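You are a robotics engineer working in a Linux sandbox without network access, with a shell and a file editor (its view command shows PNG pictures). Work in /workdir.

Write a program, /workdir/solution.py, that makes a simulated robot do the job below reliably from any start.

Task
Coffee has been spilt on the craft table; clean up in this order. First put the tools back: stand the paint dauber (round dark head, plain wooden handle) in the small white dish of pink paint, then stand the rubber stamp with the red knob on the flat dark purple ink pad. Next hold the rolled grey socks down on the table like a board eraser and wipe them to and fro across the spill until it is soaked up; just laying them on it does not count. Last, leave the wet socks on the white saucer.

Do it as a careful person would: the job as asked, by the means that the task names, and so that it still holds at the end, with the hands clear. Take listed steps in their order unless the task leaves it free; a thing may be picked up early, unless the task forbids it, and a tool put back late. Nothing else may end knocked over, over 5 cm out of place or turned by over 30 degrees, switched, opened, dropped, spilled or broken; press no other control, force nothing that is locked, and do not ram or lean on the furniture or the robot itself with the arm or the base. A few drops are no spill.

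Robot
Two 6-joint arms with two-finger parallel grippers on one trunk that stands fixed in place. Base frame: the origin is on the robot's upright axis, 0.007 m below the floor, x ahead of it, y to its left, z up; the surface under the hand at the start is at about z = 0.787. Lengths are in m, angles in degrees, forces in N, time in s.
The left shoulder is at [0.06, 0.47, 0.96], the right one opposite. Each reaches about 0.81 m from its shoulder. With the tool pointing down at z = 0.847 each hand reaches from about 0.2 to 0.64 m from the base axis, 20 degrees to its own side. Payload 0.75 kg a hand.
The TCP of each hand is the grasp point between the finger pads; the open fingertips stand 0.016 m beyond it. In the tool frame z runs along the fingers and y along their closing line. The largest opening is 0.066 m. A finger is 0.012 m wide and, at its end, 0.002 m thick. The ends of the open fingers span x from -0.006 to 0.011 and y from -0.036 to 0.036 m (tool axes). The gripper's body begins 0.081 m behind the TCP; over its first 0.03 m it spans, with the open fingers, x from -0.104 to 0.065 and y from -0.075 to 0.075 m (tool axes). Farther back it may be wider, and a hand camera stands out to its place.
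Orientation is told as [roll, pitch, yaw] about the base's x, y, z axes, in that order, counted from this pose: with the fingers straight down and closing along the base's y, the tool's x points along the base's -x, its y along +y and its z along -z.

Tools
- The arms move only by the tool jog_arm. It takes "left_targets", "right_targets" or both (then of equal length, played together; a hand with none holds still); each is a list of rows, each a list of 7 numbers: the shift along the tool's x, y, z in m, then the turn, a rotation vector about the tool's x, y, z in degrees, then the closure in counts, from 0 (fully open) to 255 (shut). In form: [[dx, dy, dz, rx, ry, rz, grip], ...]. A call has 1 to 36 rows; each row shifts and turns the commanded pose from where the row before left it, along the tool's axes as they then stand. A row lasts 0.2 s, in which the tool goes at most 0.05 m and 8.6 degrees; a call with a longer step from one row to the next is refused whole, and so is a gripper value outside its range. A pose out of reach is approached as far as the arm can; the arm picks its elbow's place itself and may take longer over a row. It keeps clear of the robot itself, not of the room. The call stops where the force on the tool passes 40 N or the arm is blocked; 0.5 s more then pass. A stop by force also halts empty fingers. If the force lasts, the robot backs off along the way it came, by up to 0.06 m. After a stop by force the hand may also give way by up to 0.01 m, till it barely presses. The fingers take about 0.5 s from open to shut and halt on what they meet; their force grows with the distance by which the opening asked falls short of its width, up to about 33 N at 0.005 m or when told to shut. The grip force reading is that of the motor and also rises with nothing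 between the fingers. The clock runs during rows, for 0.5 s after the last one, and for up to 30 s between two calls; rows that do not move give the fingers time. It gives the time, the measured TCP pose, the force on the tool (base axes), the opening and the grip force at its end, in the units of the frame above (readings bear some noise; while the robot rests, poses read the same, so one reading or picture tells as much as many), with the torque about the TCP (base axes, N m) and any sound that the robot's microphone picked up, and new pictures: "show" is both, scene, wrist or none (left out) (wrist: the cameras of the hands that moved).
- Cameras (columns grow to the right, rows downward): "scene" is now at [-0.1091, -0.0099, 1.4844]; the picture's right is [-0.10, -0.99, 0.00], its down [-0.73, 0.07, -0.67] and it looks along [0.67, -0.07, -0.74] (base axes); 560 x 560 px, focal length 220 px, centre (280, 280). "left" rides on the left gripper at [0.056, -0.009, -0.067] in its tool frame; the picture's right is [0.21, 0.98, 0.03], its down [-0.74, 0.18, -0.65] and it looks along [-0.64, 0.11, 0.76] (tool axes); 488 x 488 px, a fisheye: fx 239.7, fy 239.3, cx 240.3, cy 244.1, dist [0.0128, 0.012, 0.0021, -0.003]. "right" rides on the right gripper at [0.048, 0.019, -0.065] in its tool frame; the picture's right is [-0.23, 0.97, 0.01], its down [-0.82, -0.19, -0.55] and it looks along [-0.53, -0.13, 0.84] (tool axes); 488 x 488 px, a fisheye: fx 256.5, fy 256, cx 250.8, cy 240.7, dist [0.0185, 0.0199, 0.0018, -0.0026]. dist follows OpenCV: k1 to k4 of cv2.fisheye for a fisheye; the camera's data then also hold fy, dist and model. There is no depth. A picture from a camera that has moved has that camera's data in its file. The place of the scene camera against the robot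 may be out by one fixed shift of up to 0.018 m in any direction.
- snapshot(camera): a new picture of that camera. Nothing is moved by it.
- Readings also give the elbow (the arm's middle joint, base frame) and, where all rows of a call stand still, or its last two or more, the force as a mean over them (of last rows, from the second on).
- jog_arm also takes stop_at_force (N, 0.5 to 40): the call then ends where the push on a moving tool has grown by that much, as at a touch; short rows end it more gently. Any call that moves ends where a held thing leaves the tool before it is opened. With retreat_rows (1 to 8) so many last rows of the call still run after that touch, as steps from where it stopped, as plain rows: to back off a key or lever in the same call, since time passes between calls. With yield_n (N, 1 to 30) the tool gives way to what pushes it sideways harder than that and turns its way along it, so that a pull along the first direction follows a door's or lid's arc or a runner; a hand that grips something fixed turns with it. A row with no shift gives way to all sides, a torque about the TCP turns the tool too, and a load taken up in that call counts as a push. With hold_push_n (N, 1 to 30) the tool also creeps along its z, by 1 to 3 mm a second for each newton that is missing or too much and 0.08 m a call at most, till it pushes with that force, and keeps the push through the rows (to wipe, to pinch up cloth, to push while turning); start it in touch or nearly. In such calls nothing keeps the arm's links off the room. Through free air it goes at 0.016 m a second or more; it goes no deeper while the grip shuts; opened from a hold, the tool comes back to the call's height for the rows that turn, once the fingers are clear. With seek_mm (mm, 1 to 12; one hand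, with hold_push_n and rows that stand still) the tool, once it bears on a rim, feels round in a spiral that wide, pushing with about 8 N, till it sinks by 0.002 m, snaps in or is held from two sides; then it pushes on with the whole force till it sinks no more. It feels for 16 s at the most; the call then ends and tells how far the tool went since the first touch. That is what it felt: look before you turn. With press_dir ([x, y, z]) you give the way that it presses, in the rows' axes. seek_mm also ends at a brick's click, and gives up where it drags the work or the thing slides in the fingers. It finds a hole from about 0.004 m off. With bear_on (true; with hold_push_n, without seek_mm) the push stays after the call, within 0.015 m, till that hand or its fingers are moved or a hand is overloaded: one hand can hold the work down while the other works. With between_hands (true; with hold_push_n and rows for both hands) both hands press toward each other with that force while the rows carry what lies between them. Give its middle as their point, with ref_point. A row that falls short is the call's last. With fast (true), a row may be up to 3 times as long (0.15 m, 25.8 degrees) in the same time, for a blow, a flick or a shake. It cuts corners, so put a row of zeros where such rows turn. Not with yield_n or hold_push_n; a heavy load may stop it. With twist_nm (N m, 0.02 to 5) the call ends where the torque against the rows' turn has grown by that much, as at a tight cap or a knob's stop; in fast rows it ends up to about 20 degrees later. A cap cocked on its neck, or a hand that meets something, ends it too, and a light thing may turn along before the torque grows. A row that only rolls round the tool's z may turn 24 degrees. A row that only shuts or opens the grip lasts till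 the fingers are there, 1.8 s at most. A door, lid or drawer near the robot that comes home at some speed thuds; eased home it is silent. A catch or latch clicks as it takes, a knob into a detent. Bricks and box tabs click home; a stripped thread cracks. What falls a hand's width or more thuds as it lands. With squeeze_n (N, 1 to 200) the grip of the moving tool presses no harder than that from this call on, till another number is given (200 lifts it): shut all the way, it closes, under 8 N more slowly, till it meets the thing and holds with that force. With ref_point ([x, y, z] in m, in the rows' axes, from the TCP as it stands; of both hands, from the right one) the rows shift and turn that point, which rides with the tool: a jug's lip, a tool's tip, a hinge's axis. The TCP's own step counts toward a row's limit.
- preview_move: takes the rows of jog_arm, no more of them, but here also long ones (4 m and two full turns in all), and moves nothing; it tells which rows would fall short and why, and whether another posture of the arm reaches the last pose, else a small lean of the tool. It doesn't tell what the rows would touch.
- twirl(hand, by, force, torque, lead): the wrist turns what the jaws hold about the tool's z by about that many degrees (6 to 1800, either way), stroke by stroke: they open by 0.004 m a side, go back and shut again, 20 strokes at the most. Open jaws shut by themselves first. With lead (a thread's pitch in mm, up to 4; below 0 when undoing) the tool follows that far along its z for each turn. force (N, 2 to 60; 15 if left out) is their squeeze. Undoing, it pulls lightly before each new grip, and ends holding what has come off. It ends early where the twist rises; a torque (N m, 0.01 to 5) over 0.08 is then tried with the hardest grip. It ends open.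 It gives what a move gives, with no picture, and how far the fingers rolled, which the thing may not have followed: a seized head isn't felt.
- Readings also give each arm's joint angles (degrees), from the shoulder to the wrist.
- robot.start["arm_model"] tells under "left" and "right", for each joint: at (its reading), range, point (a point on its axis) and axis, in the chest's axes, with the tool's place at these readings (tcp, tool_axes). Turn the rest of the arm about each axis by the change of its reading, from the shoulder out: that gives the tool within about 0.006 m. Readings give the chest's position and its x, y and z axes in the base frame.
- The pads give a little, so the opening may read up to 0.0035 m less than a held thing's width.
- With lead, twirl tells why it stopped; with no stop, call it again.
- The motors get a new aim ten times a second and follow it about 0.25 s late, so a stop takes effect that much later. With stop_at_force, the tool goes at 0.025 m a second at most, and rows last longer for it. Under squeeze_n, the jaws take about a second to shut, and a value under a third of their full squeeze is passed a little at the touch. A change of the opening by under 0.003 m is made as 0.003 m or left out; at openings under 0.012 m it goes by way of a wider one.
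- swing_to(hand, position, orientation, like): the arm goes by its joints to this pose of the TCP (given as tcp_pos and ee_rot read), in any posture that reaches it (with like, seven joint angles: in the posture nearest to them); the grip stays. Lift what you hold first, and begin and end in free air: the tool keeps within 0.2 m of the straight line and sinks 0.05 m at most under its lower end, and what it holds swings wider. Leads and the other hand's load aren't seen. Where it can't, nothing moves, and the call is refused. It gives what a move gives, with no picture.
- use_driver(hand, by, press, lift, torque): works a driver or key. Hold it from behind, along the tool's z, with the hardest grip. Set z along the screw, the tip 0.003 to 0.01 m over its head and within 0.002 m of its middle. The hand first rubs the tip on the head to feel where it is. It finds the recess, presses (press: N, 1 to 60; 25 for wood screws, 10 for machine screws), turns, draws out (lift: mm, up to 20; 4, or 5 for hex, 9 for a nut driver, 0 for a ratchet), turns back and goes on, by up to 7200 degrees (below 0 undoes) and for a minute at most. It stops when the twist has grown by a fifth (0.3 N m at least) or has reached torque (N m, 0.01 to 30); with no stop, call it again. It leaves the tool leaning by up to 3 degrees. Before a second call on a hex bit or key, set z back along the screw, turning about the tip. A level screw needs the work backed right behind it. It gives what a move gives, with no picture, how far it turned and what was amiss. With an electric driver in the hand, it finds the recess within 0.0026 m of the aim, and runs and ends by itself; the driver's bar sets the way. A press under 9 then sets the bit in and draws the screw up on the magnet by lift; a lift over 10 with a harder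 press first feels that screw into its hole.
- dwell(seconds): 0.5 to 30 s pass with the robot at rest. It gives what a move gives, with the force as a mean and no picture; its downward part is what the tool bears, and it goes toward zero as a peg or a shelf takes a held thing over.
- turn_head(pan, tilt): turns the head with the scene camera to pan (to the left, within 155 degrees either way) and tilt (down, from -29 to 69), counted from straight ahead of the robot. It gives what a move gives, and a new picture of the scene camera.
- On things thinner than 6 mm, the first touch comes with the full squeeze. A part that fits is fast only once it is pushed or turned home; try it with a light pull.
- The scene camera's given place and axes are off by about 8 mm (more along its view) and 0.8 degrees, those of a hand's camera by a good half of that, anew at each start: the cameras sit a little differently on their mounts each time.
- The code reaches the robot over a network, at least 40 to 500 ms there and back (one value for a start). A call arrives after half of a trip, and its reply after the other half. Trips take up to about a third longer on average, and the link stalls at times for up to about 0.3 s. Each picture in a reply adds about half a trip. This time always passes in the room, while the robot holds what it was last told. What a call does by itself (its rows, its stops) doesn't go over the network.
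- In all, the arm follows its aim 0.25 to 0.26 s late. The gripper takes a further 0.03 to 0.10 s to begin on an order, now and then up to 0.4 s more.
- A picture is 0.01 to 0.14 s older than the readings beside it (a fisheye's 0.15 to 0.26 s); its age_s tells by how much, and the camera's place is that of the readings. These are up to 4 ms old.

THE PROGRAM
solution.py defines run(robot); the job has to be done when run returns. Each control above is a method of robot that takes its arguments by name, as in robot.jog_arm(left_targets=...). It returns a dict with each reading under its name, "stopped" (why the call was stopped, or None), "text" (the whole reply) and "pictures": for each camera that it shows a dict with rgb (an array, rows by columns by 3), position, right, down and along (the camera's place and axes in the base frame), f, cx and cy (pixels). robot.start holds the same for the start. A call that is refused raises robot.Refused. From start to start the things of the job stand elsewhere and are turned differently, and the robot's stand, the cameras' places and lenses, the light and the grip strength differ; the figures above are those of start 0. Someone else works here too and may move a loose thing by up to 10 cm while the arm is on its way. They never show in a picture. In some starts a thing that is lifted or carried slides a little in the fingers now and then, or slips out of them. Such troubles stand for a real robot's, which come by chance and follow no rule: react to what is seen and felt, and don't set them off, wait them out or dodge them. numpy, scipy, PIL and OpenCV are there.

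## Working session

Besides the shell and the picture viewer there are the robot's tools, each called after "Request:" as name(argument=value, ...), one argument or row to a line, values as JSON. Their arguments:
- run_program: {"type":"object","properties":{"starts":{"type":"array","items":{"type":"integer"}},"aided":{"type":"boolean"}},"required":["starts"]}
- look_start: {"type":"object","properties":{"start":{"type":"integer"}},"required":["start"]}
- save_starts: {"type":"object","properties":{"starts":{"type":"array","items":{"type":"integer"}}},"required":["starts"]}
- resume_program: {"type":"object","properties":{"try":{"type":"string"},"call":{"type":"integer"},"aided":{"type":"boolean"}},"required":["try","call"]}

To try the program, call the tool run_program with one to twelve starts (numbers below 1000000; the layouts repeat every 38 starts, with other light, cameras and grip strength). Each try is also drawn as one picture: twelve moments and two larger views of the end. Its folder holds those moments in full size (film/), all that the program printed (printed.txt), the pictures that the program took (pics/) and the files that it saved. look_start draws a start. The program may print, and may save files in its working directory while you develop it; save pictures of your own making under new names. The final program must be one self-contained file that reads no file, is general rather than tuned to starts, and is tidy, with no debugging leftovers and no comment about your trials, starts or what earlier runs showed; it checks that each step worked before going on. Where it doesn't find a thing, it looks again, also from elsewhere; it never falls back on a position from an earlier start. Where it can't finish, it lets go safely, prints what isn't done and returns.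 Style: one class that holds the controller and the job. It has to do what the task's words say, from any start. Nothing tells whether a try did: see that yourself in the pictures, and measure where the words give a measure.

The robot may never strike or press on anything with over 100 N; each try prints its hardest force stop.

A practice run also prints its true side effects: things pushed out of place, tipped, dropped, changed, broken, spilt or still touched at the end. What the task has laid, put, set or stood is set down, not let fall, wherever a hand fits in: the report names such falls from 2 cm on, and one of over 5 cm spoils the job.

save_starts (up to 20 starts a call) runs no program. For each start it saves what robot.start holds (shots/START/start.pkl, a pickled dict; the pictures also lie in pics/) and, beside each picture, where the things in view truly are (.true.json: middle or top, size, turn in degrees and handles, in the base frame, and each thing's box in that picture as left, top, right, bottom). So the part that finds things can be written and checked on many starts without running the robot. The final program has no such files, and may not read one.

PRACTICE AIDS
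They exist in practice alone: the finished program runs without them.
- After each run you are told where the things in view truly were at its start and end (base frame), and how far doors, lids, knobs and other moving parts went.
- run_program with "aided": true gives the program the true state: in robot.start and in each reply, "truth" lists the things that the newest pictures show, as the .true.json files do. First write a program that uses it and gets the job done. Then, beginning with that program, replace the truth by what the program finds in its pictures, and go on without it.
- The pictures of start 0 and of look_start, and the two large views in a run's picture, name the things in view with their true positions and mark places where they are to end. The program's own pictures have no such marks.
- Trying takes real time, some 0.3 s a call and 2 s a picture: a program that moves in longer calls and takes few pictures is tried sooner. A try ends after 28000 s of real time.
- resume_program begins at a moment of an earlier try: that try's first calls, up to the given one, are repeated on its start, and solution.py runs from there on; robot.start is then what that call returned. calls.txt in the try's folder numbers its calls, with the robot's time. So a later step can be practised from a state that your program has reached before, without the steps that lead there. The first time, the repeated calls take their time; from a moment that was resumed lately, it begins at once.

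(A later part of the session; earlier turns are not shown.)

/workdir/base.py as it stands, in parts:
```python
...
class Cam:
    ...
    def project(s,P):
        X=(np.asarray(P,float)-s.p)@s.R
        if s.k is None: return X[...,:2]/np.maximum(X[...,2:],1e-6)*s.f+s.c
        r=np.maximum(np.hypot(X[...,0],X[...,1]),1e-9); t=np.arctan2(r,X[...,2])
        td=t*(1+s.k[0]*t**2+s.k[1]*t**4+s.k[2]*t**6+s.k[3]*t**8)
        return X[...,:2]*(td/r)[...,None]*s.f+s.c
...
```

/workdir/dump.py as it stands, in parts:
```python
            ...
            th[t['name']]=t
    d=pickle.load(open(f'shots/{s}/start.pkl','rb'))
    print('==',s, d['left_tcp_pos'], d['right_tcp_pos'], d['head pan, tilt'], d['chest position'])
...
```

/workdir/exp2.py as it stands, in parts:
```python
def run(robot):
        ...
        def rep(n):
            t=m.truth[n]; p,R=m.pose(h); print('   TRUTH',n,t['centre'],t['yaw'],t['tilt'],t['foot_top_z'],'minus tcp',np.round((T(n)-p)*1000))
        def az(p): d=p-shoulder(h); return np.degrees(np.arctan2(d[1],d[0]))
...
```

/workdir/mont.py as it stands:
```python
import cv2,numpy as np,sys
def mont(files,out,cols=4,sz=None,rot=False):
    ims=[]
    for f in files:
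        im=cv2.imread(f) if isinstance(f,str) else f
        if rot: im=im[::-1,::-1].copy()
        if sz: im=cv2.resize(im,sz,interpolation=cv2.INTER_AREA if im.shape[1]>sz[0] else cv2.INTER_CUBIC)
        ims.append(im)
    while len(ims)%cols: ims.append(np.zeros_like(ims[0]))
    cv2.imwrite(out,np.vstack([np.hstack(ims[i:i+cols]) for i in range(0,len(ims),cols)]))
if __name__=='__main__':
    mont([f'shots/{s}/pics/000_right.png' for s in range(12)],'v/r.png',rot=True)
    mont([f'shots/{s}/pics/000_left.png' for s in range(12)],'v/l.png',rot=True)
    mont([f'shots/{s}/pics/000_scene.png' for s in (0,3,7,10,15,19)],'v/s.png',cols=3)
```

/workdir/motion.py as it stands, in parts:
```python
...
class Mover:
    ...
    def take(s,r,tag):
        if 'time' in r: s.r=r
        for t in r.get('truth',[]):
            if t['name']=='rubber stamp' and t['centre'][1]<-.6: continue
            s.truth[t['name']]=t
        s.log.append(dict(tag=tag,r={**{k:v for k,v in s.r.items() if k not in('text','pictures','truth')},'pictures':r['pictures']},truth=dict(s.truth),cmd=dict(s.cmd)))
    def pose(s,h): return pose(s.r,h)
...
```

```bash
cd /workdir; d=$(ls -d runs/* | tail -1); echo $d; cat $d/printed.txt | sed -e 's/  */ /g' -e 's/play \[[^]]*\]//' -e 's/ to \[[^]]*\]//' | cut -c1-160
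```

```text
runs/003_start2
 t3.3 err [-1.9 1.2 0.1] [-0.8 -0. 0.2] lag [ 0.6 -0.43 0.09 0.38]  F [11.1, -3.4, 5.3] 0.0659
paint t6.0 err [ 0.8 -0.3 -4.5] [-0.4 0.2 0. ] lag [-0.09 0.51 -0.58 -0.13]  F [-12.1, -8.7, -1.7] 0.0659
paint t7.4 err [1. 0. 1.] [-0.2 0.1 0.1] lag [-0. -1.71 -0.01 -0.37]  F [8.7, 7.3, -2.2] 0.0659
paint t9.5 err [-2.1 -1.9 -2.8] [-0.2 0.4 -0. ] lag [ 0.12 0.4 0.46 -0.56]  F [2.4, 0.5, 6.3] 0.0659
paint t10.9 err [1.1 1.4 1.6] [ 0.2 -0.4 -0. ] lag [ 0.08 0.39 -0.42 -0.07]  F [-11.6, -10.1, 0.1] 0.0659
paint t12.2 err [-3.1 -1. -3.2] [-0.2 0.6 -0. ] lag [-0.11 0.33 0.16 0.02]  F [2.2, 3.1, 4.6] 0.0659
paint t13.6 err [2.8 2.1 3.5] [ 0.3 -0.3 0.1] lag [-0.12 0.24 -0.06 -0.54]  F [-10.9, -8.8, 0.0] 0.0659
paint t15.7 err [-1.2 -2. -0.5] [-0.1 0. -0.1] lag [-0.03 0.51 0.51 -0.62]  F [0.7, 2.3, 5.9] 0.0659
paint t17.1 err [2. 0.4 1.3] [ 0.2 -0.4 -0.1] lag [ 0.08 0.49 -0.39 -0. ]  F [-11.2, -8.6, -0.1] 0.0659
paint t18.5 err [-1.8 -0.6 -2.2] [-0.1 0.3 0.2] lag [0.14 0.2 0.3 0.17]  F [1.7, 0.6, 3.1] 0.0659
paint t19.8 err [0.8 1.6 2.1] [ 0.1 -0. 0.2] lag [ 0.08 -0.09 -0.24 -0.18]  F [-9.5, -6.7, -2.0] 0.0659
paint t21.8 err [-1.9 -1. -2.4] [ 0. 0.1 -0.2] lag [-0.02 0.44 0.28 -0.23]  F [1.8, 1.9, 5.7] 0.0659
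paint t23.1 err [2. 1.1 1.8] [-0.1 -0.2 0.2] lag [-0.07 0.33 -0.22 -0.11]  F [-11.4, -8.5, 1.8] 0.0659
paint t24.5 err [-1.3 -2.3 -3.4] [-0.3 0.3 -0.2] lag [-0. -0.95 0.44 -0.44]  F [7.4, 6.3, -1.0] 0.0659
paint t25.9 err [0.8 1.8 1.9] [0.3 0. 0.3] lag [ 0.12 -1.8 -0.28 -0.22]  F [-0.9, 0.0, -9.7] 0.0659
grip 27.6 0.0141 29.8 None
 TRUTH paint dauber [0.461, -0.14, 0.821] 46.0 4 [0.777, 0.865] minus tcp [ -4. 2. -23.]
lift t29.5 err [ 0.1 -0.9 -1.1] [-0. -0.1 -0.2] lag [ 0.2 -1.78 -0.59 0.26]  F [-0.1, 1.1, -8.8] 0.0141
 TRUTH paint dauber [0.461, -0.144, 0.868] 44.0 5 [0.824, 0.912] minus tcp [ -3. -0. -23.]
 t31.6 err [-0.1 0.4 0.2] [-0.1 -0.1 -0.2] lag [ 0.06 -1.8 -0.52 0.21]  F [0.3, 0.5, -9.2] 0.0141
place t33.6 err [-0.1 -0.2 1.2] [0.2 0.2 0.2] lag [ 0.23 0.29 -0.44 0.04]  F [-17.0, -15.6, -4.3] 0.0141
 TRUTH paint dauber [0.508, -0.056, 0.927] 47.0 5 [0.883, 0.971] minus tcp [ -2. -2. -23.]
place t35.8 err [-1. -0.4 -1.8] [-0.2 0.2 0.2] lag [ 0.23 0.22 0.52 -0.55]  F [2.7, 2.4, 4.8] 0.0141
place t37.2 err [0.4 0.9 1.4] [-0.1 -0.3 -0.2] lag [ 0.06 -0.49 -0.04 -0.57]  F [-4.8, -5.8, 0.8] 0.0141
place t38.6 err [ 0.4 0.1 -1.1] [ 0.1 -0.1 -0.3] lag [-0.15 -0.54 0.65 -0.29]  F [5.0, 6.5, 2.7] 0.0141
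 TRUTH paint dauber [0.509, -0.053, 0.865] 47.0 5 [0.821, 0.909] minus tcp [ -3. -1. -23.]
place t40.3 err [-0.5 -2.2 -0.3] [-0. 0.4 0.3] lag [ 0.08 0.34 0.29 -0.45]  F [1.2, 2.1, 5.4] 0.0141
place t41.7 err [1.5 1.9 1.6] [ 0.3 -0.4 -0.2] lag [ 0.22 0.22 -0.42 -0.22]  F [-4.9, -4.3, 3.5] 0.0141
place t43.0 err [-2.2 -1.6 -4.8] [-0.5 0.5 -0.1] lag [ 0.01 -1.08 0.26 0.19]  F [9.5, 8.1, -0.9] 0.0141
place t44.4 err [1. 0.4 1.3] [0.2 0.2 0.4] lag [ 0.11 -2.08 -0.35 -0.43]  F [2.7, 2.3, -7.4] 0.0141
 TRUTH paint dauber [0.51, -0.053, 0.837] 48.0 5 [0.793, 0.881] minus tcp [ -4. -0. -23.]
place t46.1 err [-0.7 0.5 1.6] [ 0.1 -0.6 -0.1] lag [0.13 0.36 0.09 0.02]  F [2.6, 0.8, 5.8] 0.0141
place t47.5 err [0.3 1.2 3.2] [ 0. -0.4 -0.1] lag [-0.07 0.12 -0.17 -0.28]  F [-8.4, -6.7, 2.3] 0.0141
place t48.8 err [-0.9 -0.7 -1. ] [-0.2 -0.2 -0.1] lag [-0.03 0.08 0.14 -0.05]  F [3.7, 4.5, 6.8] 0.0141
place t50.2 err [0.8 0.3 2.3] [ 0. -0.4 -0.1] lag [ 0.02 0.1 -0.31 -0.11]  F [-15.6, -13.3, 0.5] 0.0141
 TRUTH paint dauber [0.51, -0.053, 0.828] 47.0 5 [0.784, 0.872] minus tcp [ -4. -0. -23.]
place t51.9 err [ 0.4 -0.1 2.9] [ 0.1 -0.6 -0.1] lag [ 0.02 0.38 0.32 -0.22]  F [3.4, 3.4, 6.8] 0.0141
place t53.3 err [0.8 0.2 3.4] [ 0. -0.4 -0.1] lag [ 0.03 0.2 -0.29 -0.24]  F [-11.1, -10.6, 2.2] 0.0141
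place t54.6 err [1.2 0.5 3. ] [ 0.1 -0.6 -0.1] lag [ 0.03 0.17 -0.05 -0.04]  F [-11.9, -10.4, 1.9] 0.0141
place t56.0 err [0.2 0. 2.9] [-0.1 -0.3 -0.1] lag [-0. 0.23 -0.24 -0.24]  F [-12.9, -12.3, 1.0] 0.0141
 TRUTH paint dauber [0.509, -0.053, 0.825] 47.0 5 [0.781, 0.869] minus tcp [ -4. 0. -23.]
grip 57.9 0.0659 0.0 None
away t59.9 err [ 0.9 0.2 -1.7] [-0.3 -0.2 -0.2] lag [-0.02 -2.33 -0.23 -0.06]  F [0.8, 1.1, -7.2] 0.0659
 TRUTH paint dauber [0.51, -0.054, 0.825] 47.0 4 [0.781, 0.869] minus tcp [ -4. -1. -122.]
rubbe t62.4 err [-2.6 -0.1 1.4] [ 0.4 -0. -0.2] lag [-0.13 -1.78 0.2 -0.25]  F [15.3, 9.9, -1.4] 0.0659
rubbe t63.7 err [1.4 0.1 4.9] [ 0.4 -0.4 0.4] lag [ 0.11 0.47 -0.52 0.12]  F [-14.0, -6.3, -2.0] 0.0659
rubbe t65.1 err [-1.8 -0.2 -2.6] [-0.4 0.2 -0.3] lag [ 0.08 0.47 0.24 -0.28]  F [1.2, 0.0, 6.3] 0.0659
rubbe t66.5 err [2.3 1. 2.6] [ 0.4 -0.2 0.2] lag [ 0.01 0.32 -0.29 -0.47]  F [-12.9, -6.6, -0.6] 0.0659
rubbe t68.6 err [-2.5 -0.8 -1. ] [-0.2 0.4 0.1] lag [ 0.19 0.57 0.38 -0.7 ]  F [2.0, -1.4, 6.4] 0.0659
rubbe t70.0 err [1.5 1.7 1.9] [ 0.2 -0.2 0.1] lag [ 0.11 0.46 -0.27 -0.73]  F [-12.9, -5.6, 3.0] 0.0659
rubbe t71.3 err [-1.3 -1.4 -3.4] [-0.1 0.3 -0.4] lag [ 0. -0.74 0.38 -0.5 ]  F [7.5, 4.0, 0.2] 0.0659
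rubbe t72.7 err [0.5 0.1 0.4] [-0. 0.1 0.3] lag [ 0.07 -1.69 -0.48 -0.28]  F [0.6, 2.5, -7.8] 0.0659
rubbe t74.6 err [-0.8 1.1 1. ] [ 0.1 -0.1 0.1] lag [ 0.09 0.46 0.54 -0.75]  F [1.0, 2.3, 6.4] 0.0659
rubbe t76.0 err [ 0.5 -0.1 -0.3] [ 0. -0.3 -0.1] lag [-0.1 0.39 -0.05 -0.16]  F [-4.9, -3.8, 4.8] 0.0659
rubbe t78.1 err [-0.3 -0.9 -0. ] [-0.3 0.3 -0.3] lag [-0.18 0.48 0.49 -0.84]  F [0.0, 1.1, 5.4] 0.0659
grip 80.1 0.0243 29.3 None
 TRUTH rubber stamp [0.552, -0.186, 0.814] 93.0 4 [0.777, 0.851] minus tcp [ -7. 12. -21.]
lift t82.1 err [ 0.8 2.1 -1. ] [0.5 0.2 0.8] lag [ 0.14 -1.89 -0.26 -0.3 ]  F [-0.1, 0.1, -10.5] 0.0243
lift t83.5 err [-3.1 -0.1 -3.7] [0.1 0.6 0.2] lag [ 0.28 -1.93 0.33 -0.25]  F [15.8, 8.6, -7.7] 0.0243
lift t84.8 err [1.8 1.2 2.7] [-0. -0.4 0.2] lag [ 0.24 -1.93 -0.3 -0.41]  F [1.6, 0.2, -8.0] 0.0243
lift t86.2 err [-1.1 -0.7 -1.4] [ 0.4 0.1 -0.4] lag [ 0.19 -1.87 0.31 -0.28]  F [14.8, 8.7, -6.4] 0.0243
 TRUTH rubber stamp [0.551, -0.186, 0.862] 92.0 4 [0.825, 0.9] minus tcp [ -7. 12. -22.]
 t88.3 err [ 1.5 -0.9 2.1] [-0.4 -0.4 -0. ] lag [ 0.17 -1.81 -0.56 0.02]  F [0.5, 0.9, -10.4] 0.0243
place t91.9 err [ 0.8 -0.7 -0. ] [-0.2 -0.5 -0.5] lag [ 0.09 0.33 -0.88 0.29]  F [-15.6, -25.8, -3.6] 0.0243
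 TRUTH rubber stamp [0.437, 0.133, 0.929] 118.0 5 [0.892, 0.967] minus tcp [ -4. 2. -21.]
place t94.0 err [ 1. -1.1 -2.1] [-0.3 -0.1 0. ] lag [-0.05 0.2 0.16 -0.22]  F [1.9, 3.6, 4.4] 0.0243
place t95.3 err [-0.2 -0.8 -1.9] [-0.1 0.5 -0.1] lag [ 0.17 -1.24 -0.1 -0.55]  F [-3.9, -5.2, -2.0] 0.0243
place t96.7 err [-0.4 0.2 -1.2] [ 0.1 0.1 -0.1] lag [ 0.25 -1.98 0.09 -0.38]  F [9.5, 13.8, -2.7] 0.0243
 TRUTH rubber stamp [0.436, 0.134, 0.867] 120.0 4 [0.83, 0.905] minus tcp [ -7. 3. -22.]
place t98.5 err [-0.1 -0.5 0.3] [-0.2 -0.1 -0.1] lag [-0.03 0.13 -0.01 -0.47]  F [-2.3, -3.3, 3.7] 0.0243
 TRUTH rubber stamp [0.44, 0.132, 0.839] 120.0 4 [0.802, 0.877] minus tcp [ -7. 4. -21.]
place t100.3 err [0.6 0.1 1.9] [-0. -0.2 -0.1] lag [-0.05 0.22 0.13 -0.6 ]  F [-1.1, -0.7, 5.2] 0.0243
place t101.6 err [0.5 0. 0.5] [-0.1 -0.2 -0.1] lag [-0.06 0.1 0.15 -0.6 ]  F [-14.7, -20.9, 3.2] 0.0243
 TRUTH rubber stamp [0.44, 0.133, 0.829] 120.0 4 [0.792, 0.867] minus tcp [ -8. 4. -22.]
place t103.5 err [0.9 0.5 4.5] [ 0.1 -0.3 -0.1] lag [-0.05 0.35 0.34 -0.84]  F [-6.6, -11.1, 6.7] 0.0243
place t104.8 err [1.3 1.1 4.6] [ 0.3 -0.4 -0.1] lag [-0.05 0.3 0.31 -0.46]  F [2.3, 4.3, 6.0] 0.0243
place t106.2 err [1.3 1.2 4.6] [ 0.3 -0.4 -0.1] lag [-0.05 0.28 0.36 -0.47]  F [1.0, 2.9, 6.0] 0.0243
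place t107.5 err [1.3 1.2 4.7] [ 0.3 -0.4 -0.1] lag [-0.05 0.29 0.37 -0.5 ]  F [0.2, -0.3, 4.8] 0.0243
 TRUTH rubber stamp [0.44, 0.134, 0.829] 120.0 4 [0.792, 0.867] minus tcp [ -8. 4. -22.]
grip 109.3 0.0659 0.0 None
away t111.5 err [0.2 1.6 1.8] [ 0.3 -0.2 0.1] lag [-0.09 -2.04 -0.62 0.12]  F [-1.1, -1.3, -6.7] 0.0659
 TRUTH rubber stamp [0.443, 0.135, 0.829] 120.0 1 [0.792, 0.865] minus tcp [ -4. 4. -123.]
socks t115.6 err [-0.3 -0.1 5.6] [ 0.9 -0.8 -0. ] lag [ 0.08 -0.95 0.31 0.28]  F [10.5, 8.5, -1.1] 0.0659
socks t116.9 err [-0.1 -0.4 -1.9] [-0.2 0.4 0. ] lag [ 0.37 0.72 -0.6 0.16]  F [-8.5, -7.3, -3.8] 0.0659
socks t118.3 err [0.7 0.2 3.1] [ 0.2 -0.4 0.1] lag [ 0.43 -0.96 -0.38 -0.3 ]  F [1.8, 0.5, -7.2] 0.0659
socks t119.6 err [-1.5 0. -3.3] [-0.2 0.1 0.1] lag [ 0.21 0.92 0.06 -0.05]  F [1.1, -0.9, 6.5] 0.0659
socks t121.8 err [ 1.1 -0.3 -0.2] [-0.1 0.2 0.2] lag [ 0.17 0.63 0.37 -0.38]  F [2.1, 1.2, 6.9] 0.0659
socks t123.7 err [-0.1 0.8 0.7] [ 0. 0.2 -0.1] lag [ 0.33 0.61 0.58 -0.67]  F [1.7, -0.5, 6.9] 0.0659
socks t125.6 err [-0.3 -0.3 0. ] [-0.1 -0.2 0.1] lag [ 0.14 0.71 0.44 -0.5 ]  F [2.1, 2.1, 7.1] 0.0659
 TRUTH rolled socks [0.305, -0.254, 0.802] -2.0 0 [0.777, 0.827] minus tcp [ 0. 0. -7.]
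grip 127.8 0.0378 27.6 None
 TRUTH rolled socks [0.302, -0.253, 0.802] 2.0 0 [0.777, 0.827] minus tcp [-3. 1. -6.]
lift t129.8 err [2.1 1.9 2. ] [ 0.6 -0.5 -0.4] lag [ 0.22 -1.08 -0.56 0.47]  F [0.5, 0.3, -11.2] 0.0378
lift t131.2 err [-0.5 0.4 -0.9] [-0.1 0.3 0.1] lag [0.18 0.63 0.07 0.29]  F [-1.6, -0.3, 3.1] 0.0378
 TRUTH rolled socks [0.304, -0.255, 0.852] 2.0 1 [0.826, 0.877] minus tcp [-1. -1. -6.]
 t134.5 err [-0.3 -2.3 -1.6] [-0.2 0.3 0.2] lag [ 0.44 0.66 -0.74 0.3 ]  F [-8.7, -11.7, 1.0] 0.0378
 t135.8 err [0.1 0.4 0.5] [-0.4 -0.2 0.1] lag [ 0.24 0.49 -0.43 -0.12]  F [-8.6, -11.2, 0.8] 0.0378
 t137.4 err [-1.4 -1.9 -2.9] [-0.1 -0. -0.4] lag [-0.06 0.52 0.06 -0.06]  F [-0.2, 0.2, 5.3] 0.0378
 t138.7 err [2.5 2. 2.5] [ 0.2 -0.2 0.2] lag [ 0.03 -0.07 -0.41 0.15]  F [-7.6, -7.5, -1.3] 0.0378
 t140.1 err [-1.4 -2.6 -3. ] [-0.1 0.2 -0.2] lag [ 0.26 -0.52 0.03 0.13]  F [4.5, 4.1, -1.8] 0.0378
 t141.4 err [1.2 1.6 2.4] [-0.1 0.1 0.1] lag [ 0.37 -0.85 -0.38 -0.12]  F [-3.7, -4.9, -5.1] 0.0378
 t142.9 err [0.7 1.6 7.1] [ 0.6 -0.7 0.2] lag [ 0.26 1.39 0.51 -0.49]  F [1.6, -0.2, 14.6] 0.0378
 TRUTH rolled socks [0.371, -0.119, 0.803] -38.0 3 [0.776, 0.83] minus tcp [ 0. 3. -5.]
wipe t145.2 err [ 3.3 -0.7 7.3] [ 0.6 -0.9 0.5] lag [ 0.64 1.45 -0.9 0.45]  F [-8.0, -14.8, 8.9] 0.0378
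 TRUTH rolled socks [0.373, -0.051, 0.804] -39.0 4 [0.776, 0.831] minus tcp [-0. 4. -4.]
wipe t148.4 err [1.2 5.6 7.5] [ 1.3 -0.9 0. ] lag [-0.2 -0.64 0.71 0. ]  F [9.1, 11.5, -0.5] 0.0378
 TRUTH rolled socks [0.37, -0.184, 0.803] -38.0 2 [0.777, 0.829] minus tcp [-1. 4. -5.]
look t150.9 err [-1.4 0.8 1.7] [ 0.5 -0.3 0.1] lag [ 0.04 0.41 -0.88 0.43]  F [-9.2, -6.5, -5.1] 0.0378
 TRUTH rolled socks [0.421, -0.193, 0.955] -40.0 4 [0.927, 0.983] minus tcp [ 2. 0. -6.]
 t153.3 err [ 0.2 -1.3 -1.6] [-0.3 0.3 0.2] lag [ 0.45 0.67 0.33 -0.33]  F [1.6, 1.7, 5.6] 0.0378
 t154.7 err [-0.8 0.2 -1.2] [ 0.1 -0.1 0.2] lag [ 0.37 -1.4 0.1 0.06]  F [11.7, 8.4, -6.4] 0.0378
 t156.0 err [1.4 1.6 7.4] [ 0.5 -0.5 0. ] lag [ 0.23 1.61 0.2 -0.34]  F [-3.4, -4.8, 17.0] 0.0378
wipe t159.2 err [4.7 0.7 7. ] [-0. -0.6 0.2] lag [ 0.59 0.99 -0.2 -0.27]  F [-8.7, -15.1, 9.1] 0.0378
 TRUTH rolled socks [0.375, -0.051, 0.804] -39.0 4 [0.776, 0.831] minus tcp [ 0. 2. -4.]
wipe t162.5 err [2.2 5.9 7.4] [ 0.8 -0.8 -0.1] lag [-0.33 -0.72 0.69 -0.07]  F [8.4, 11.6, -0.6] 0.0378
 TRUTH rolled socks [0.371, -0.184, 0.803] -38.0 3 [0.777, 0.829] minus tcp [-1. 4. -5.]
look t164.9 err [0.7 0.8 2.6] [ 0.1 0.1 -0.3] lag [ 0.1 0.04 -0.42 0.02]  F [-8.6, -6.1, -4.9] 0.0378
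 TRUTH rolled socks [0.424, -0.194, 0.956] -41.0 4 [0.928, 0.984] minus tcp [ 3. -1. -6.]
```

```bash
cd /workdir; d=runs/003_start2; ls -l --time-style=full-iso $d | cut -c 20-; ls $d/pics/*.png | wc -l; python3 -c "
from mont import *
import glob
f=sorted(glob.glob('$d/pics/*right.png'))[1:]
print(len(f))
mont([f[i] for i in (1,3,4,7,9,11,13,15,16,19,21,23)],'v/a.png',cols=4,rot=True)
mont([f[i] for i in (24,25,26,27,28,29,30,31,32,33,35,36)],'v/b.png',cols=4,rot=True)
"
```

```text
agent     2258 1970-01-01 00:00:00.000000000 +0000 calls.txt
agent     4096 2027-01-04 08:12:03.302595594 +0000 film
agent  1112424 1970-01-01 00:00:00.000000000 +0000 film.png
agent 32131966 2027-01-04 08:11:20.858593804 +0000 log.pkl
agent     4096 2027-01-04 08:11:20.815475054 +0000 pics
agent    16311 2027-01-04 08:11:20.830593802 +0000 printed.txt
agent     8356 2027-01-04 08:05:25.013120264 +0000 solution.py
43
37
```

View /workdir/v/a.png

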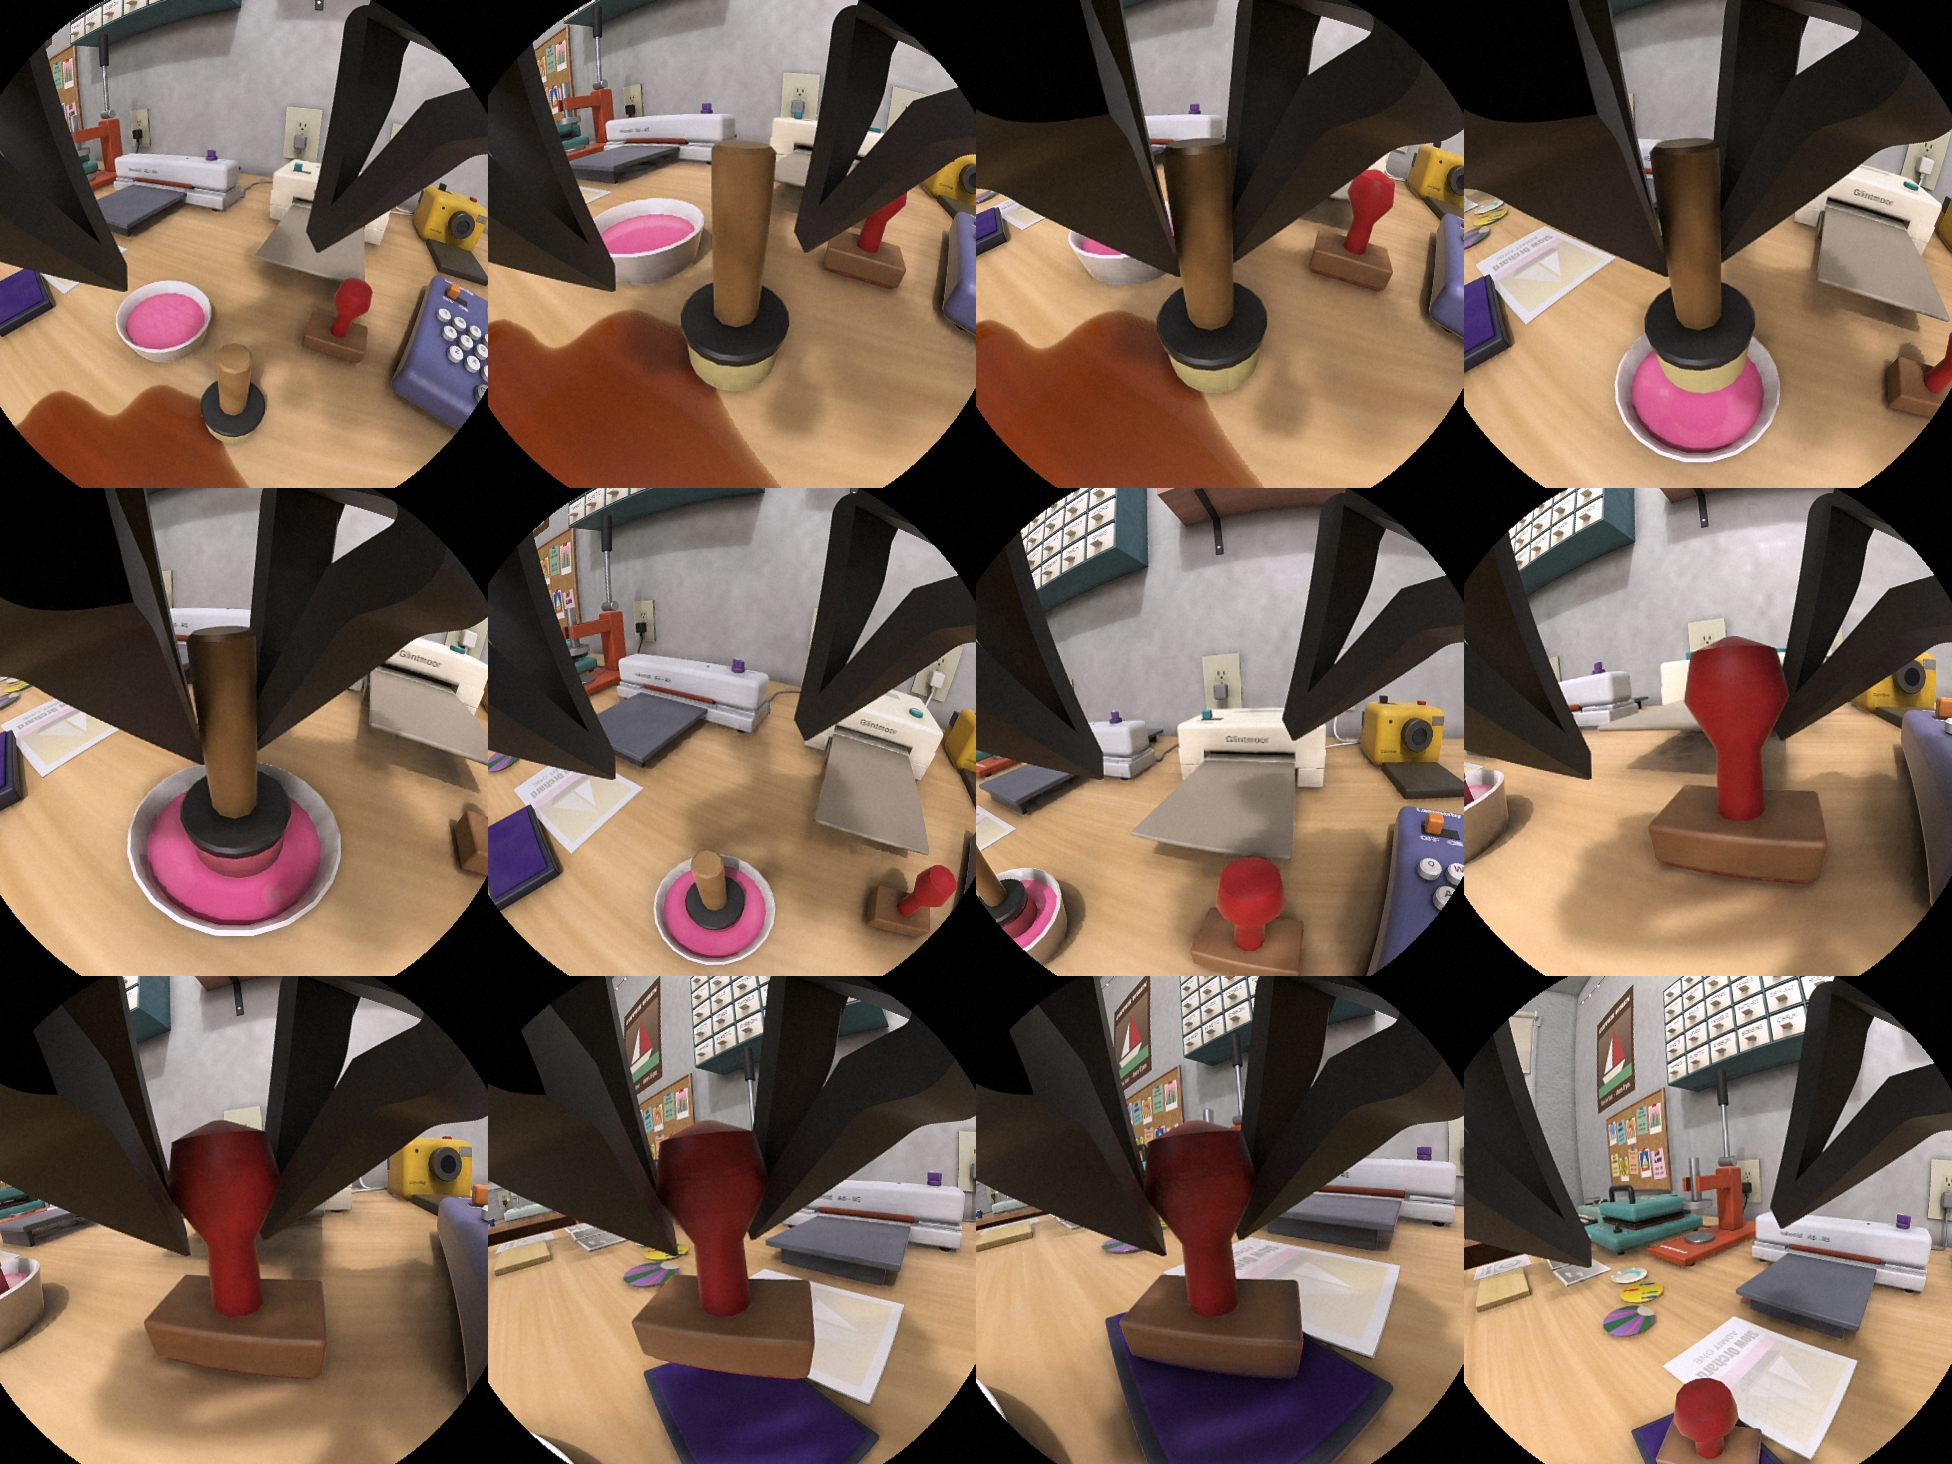

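View /workdir/v/b.png

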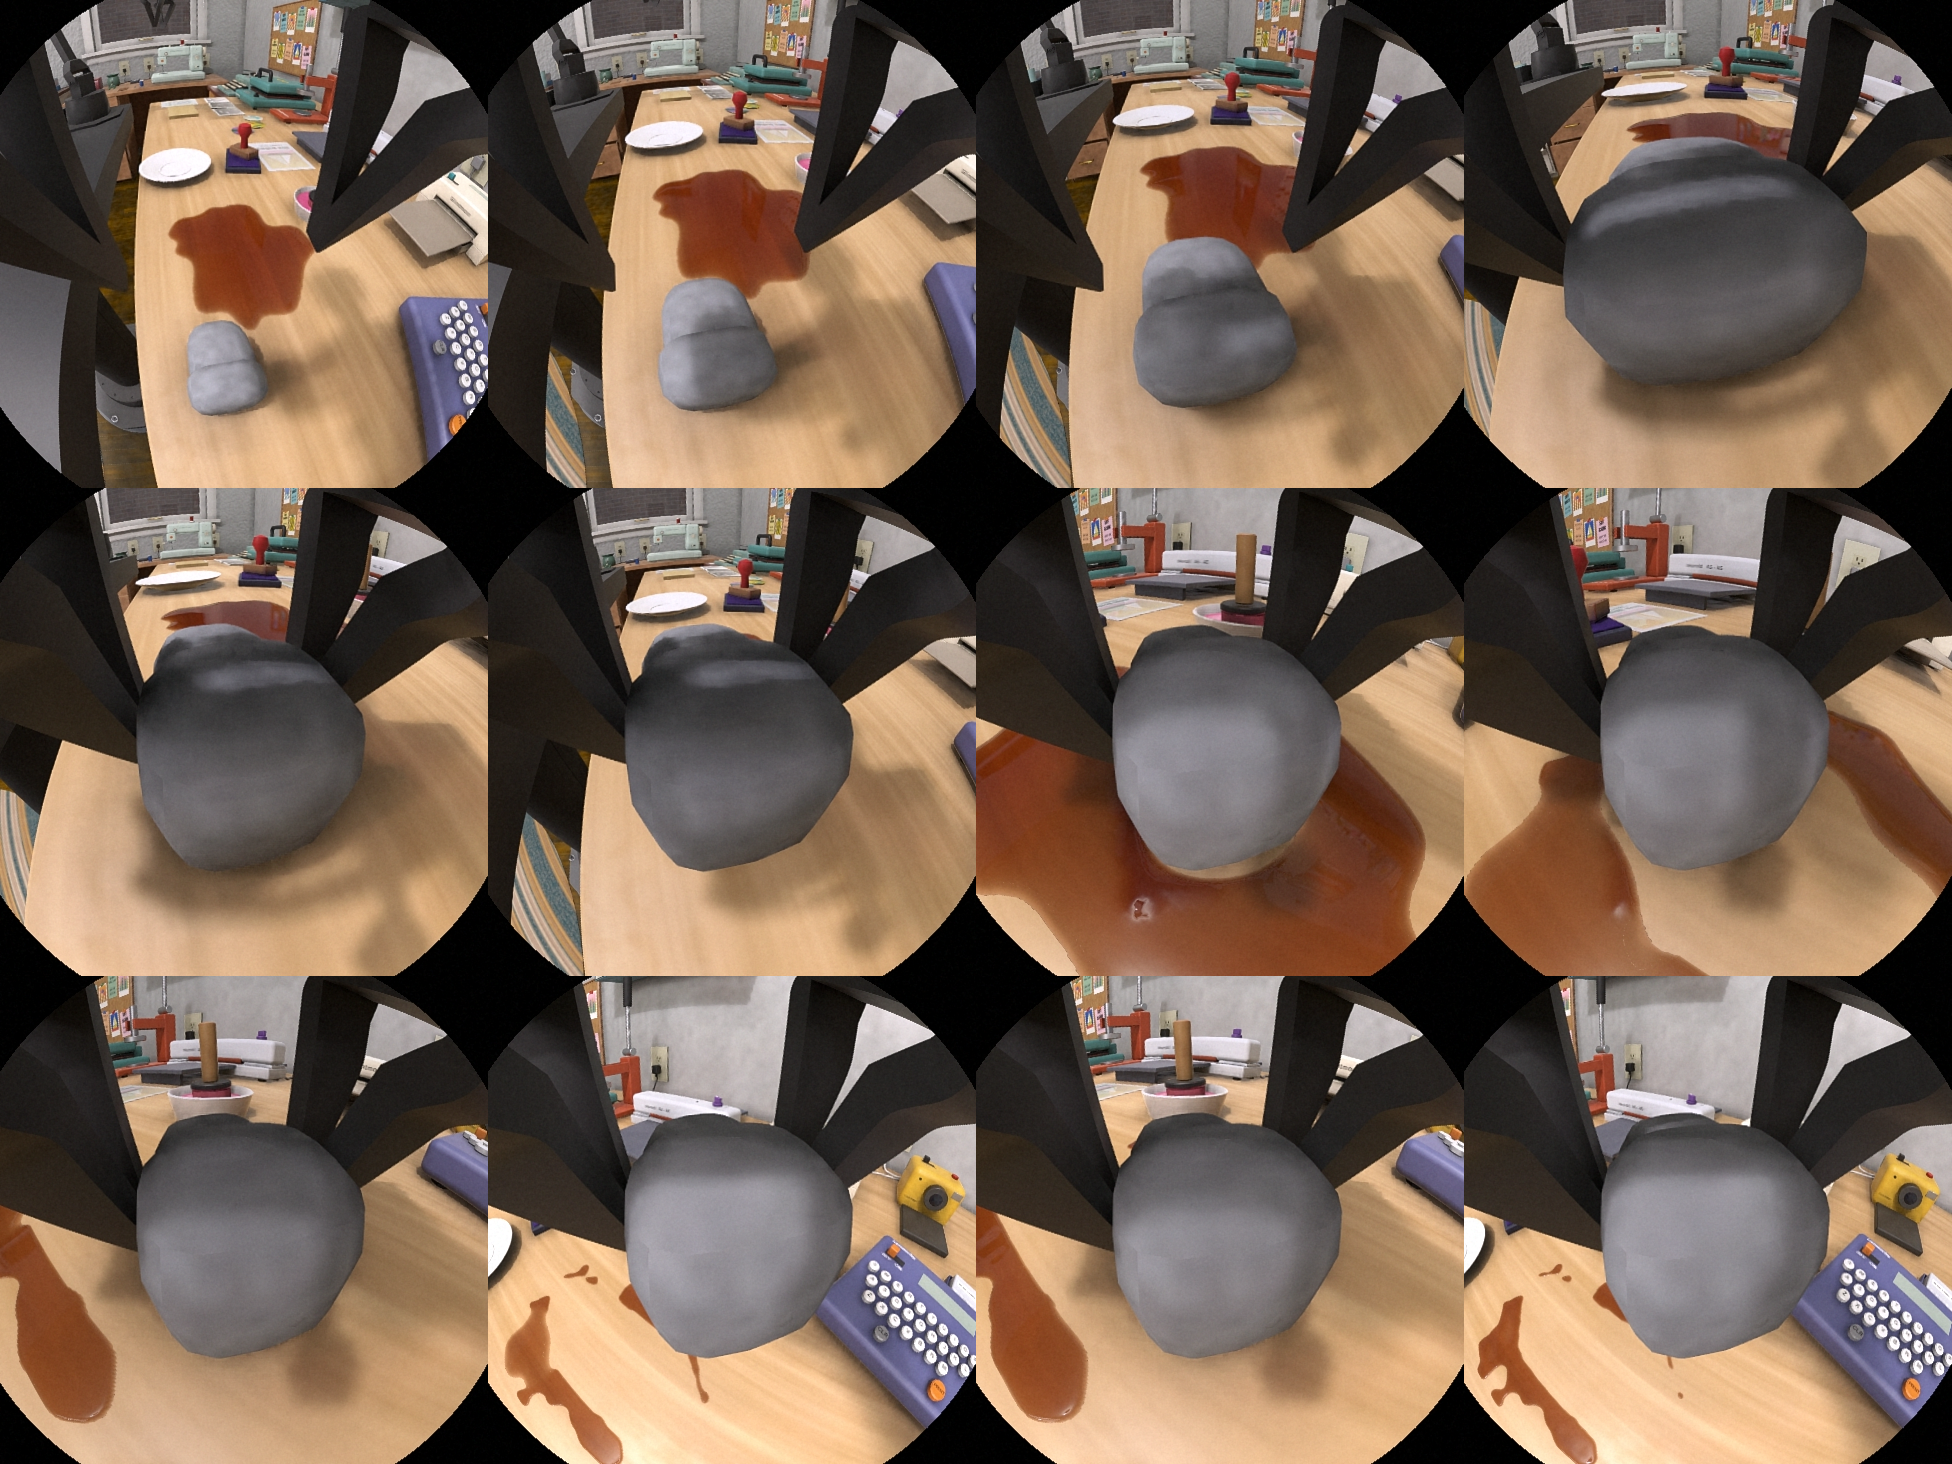

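```bash
cd /workdir
python3 - <<'E'
from base import *
from mont import mont
import json
np.set_printoptions(precision=2,suppress=True,linewidth=200)
ims=[]
for s in range(20):
    d=pickle.load(open(f'shots/{s}/start.pkl','rb'))
    th={t['name']:t for t in json.load(open(f'shots/{s}/pics/000_scene.true.json'))['things'] if not(t['name']=='rubber stamp' and t['centre'][1]<-.6)}
    z=th['saucer']['foot_top_z'][0]
    c=Cam(d['pictures']['scene'])
    X,Y=np.meshgrid(np.arange(.75,.15,-.002),np.arange(.5,-.75,-.002),indexing='ij')
    uv=c.project(np.stack([X,Y,X*0+z],-1)).astype(np.float32)
    im=cv2.remap(c.rgb[...,::-1].copy(),uv[...,0],uv[...,1],cv2.INTER_CUBIC)
    for n,t in th.items():
        if 'size' in t: cv2.circle(im,(int((.5-t['centre'][1])/.002),int((.75-t['centre'][0])/.002)),2,(0,255,0),-1)
    cv2.putText(im,str(s),(5,290),0,.6,(255,255,255),2)
    ims.append(im)
mont(ims[2:],'v/a.png',cols=3)
E
```

```text
(no output)
```

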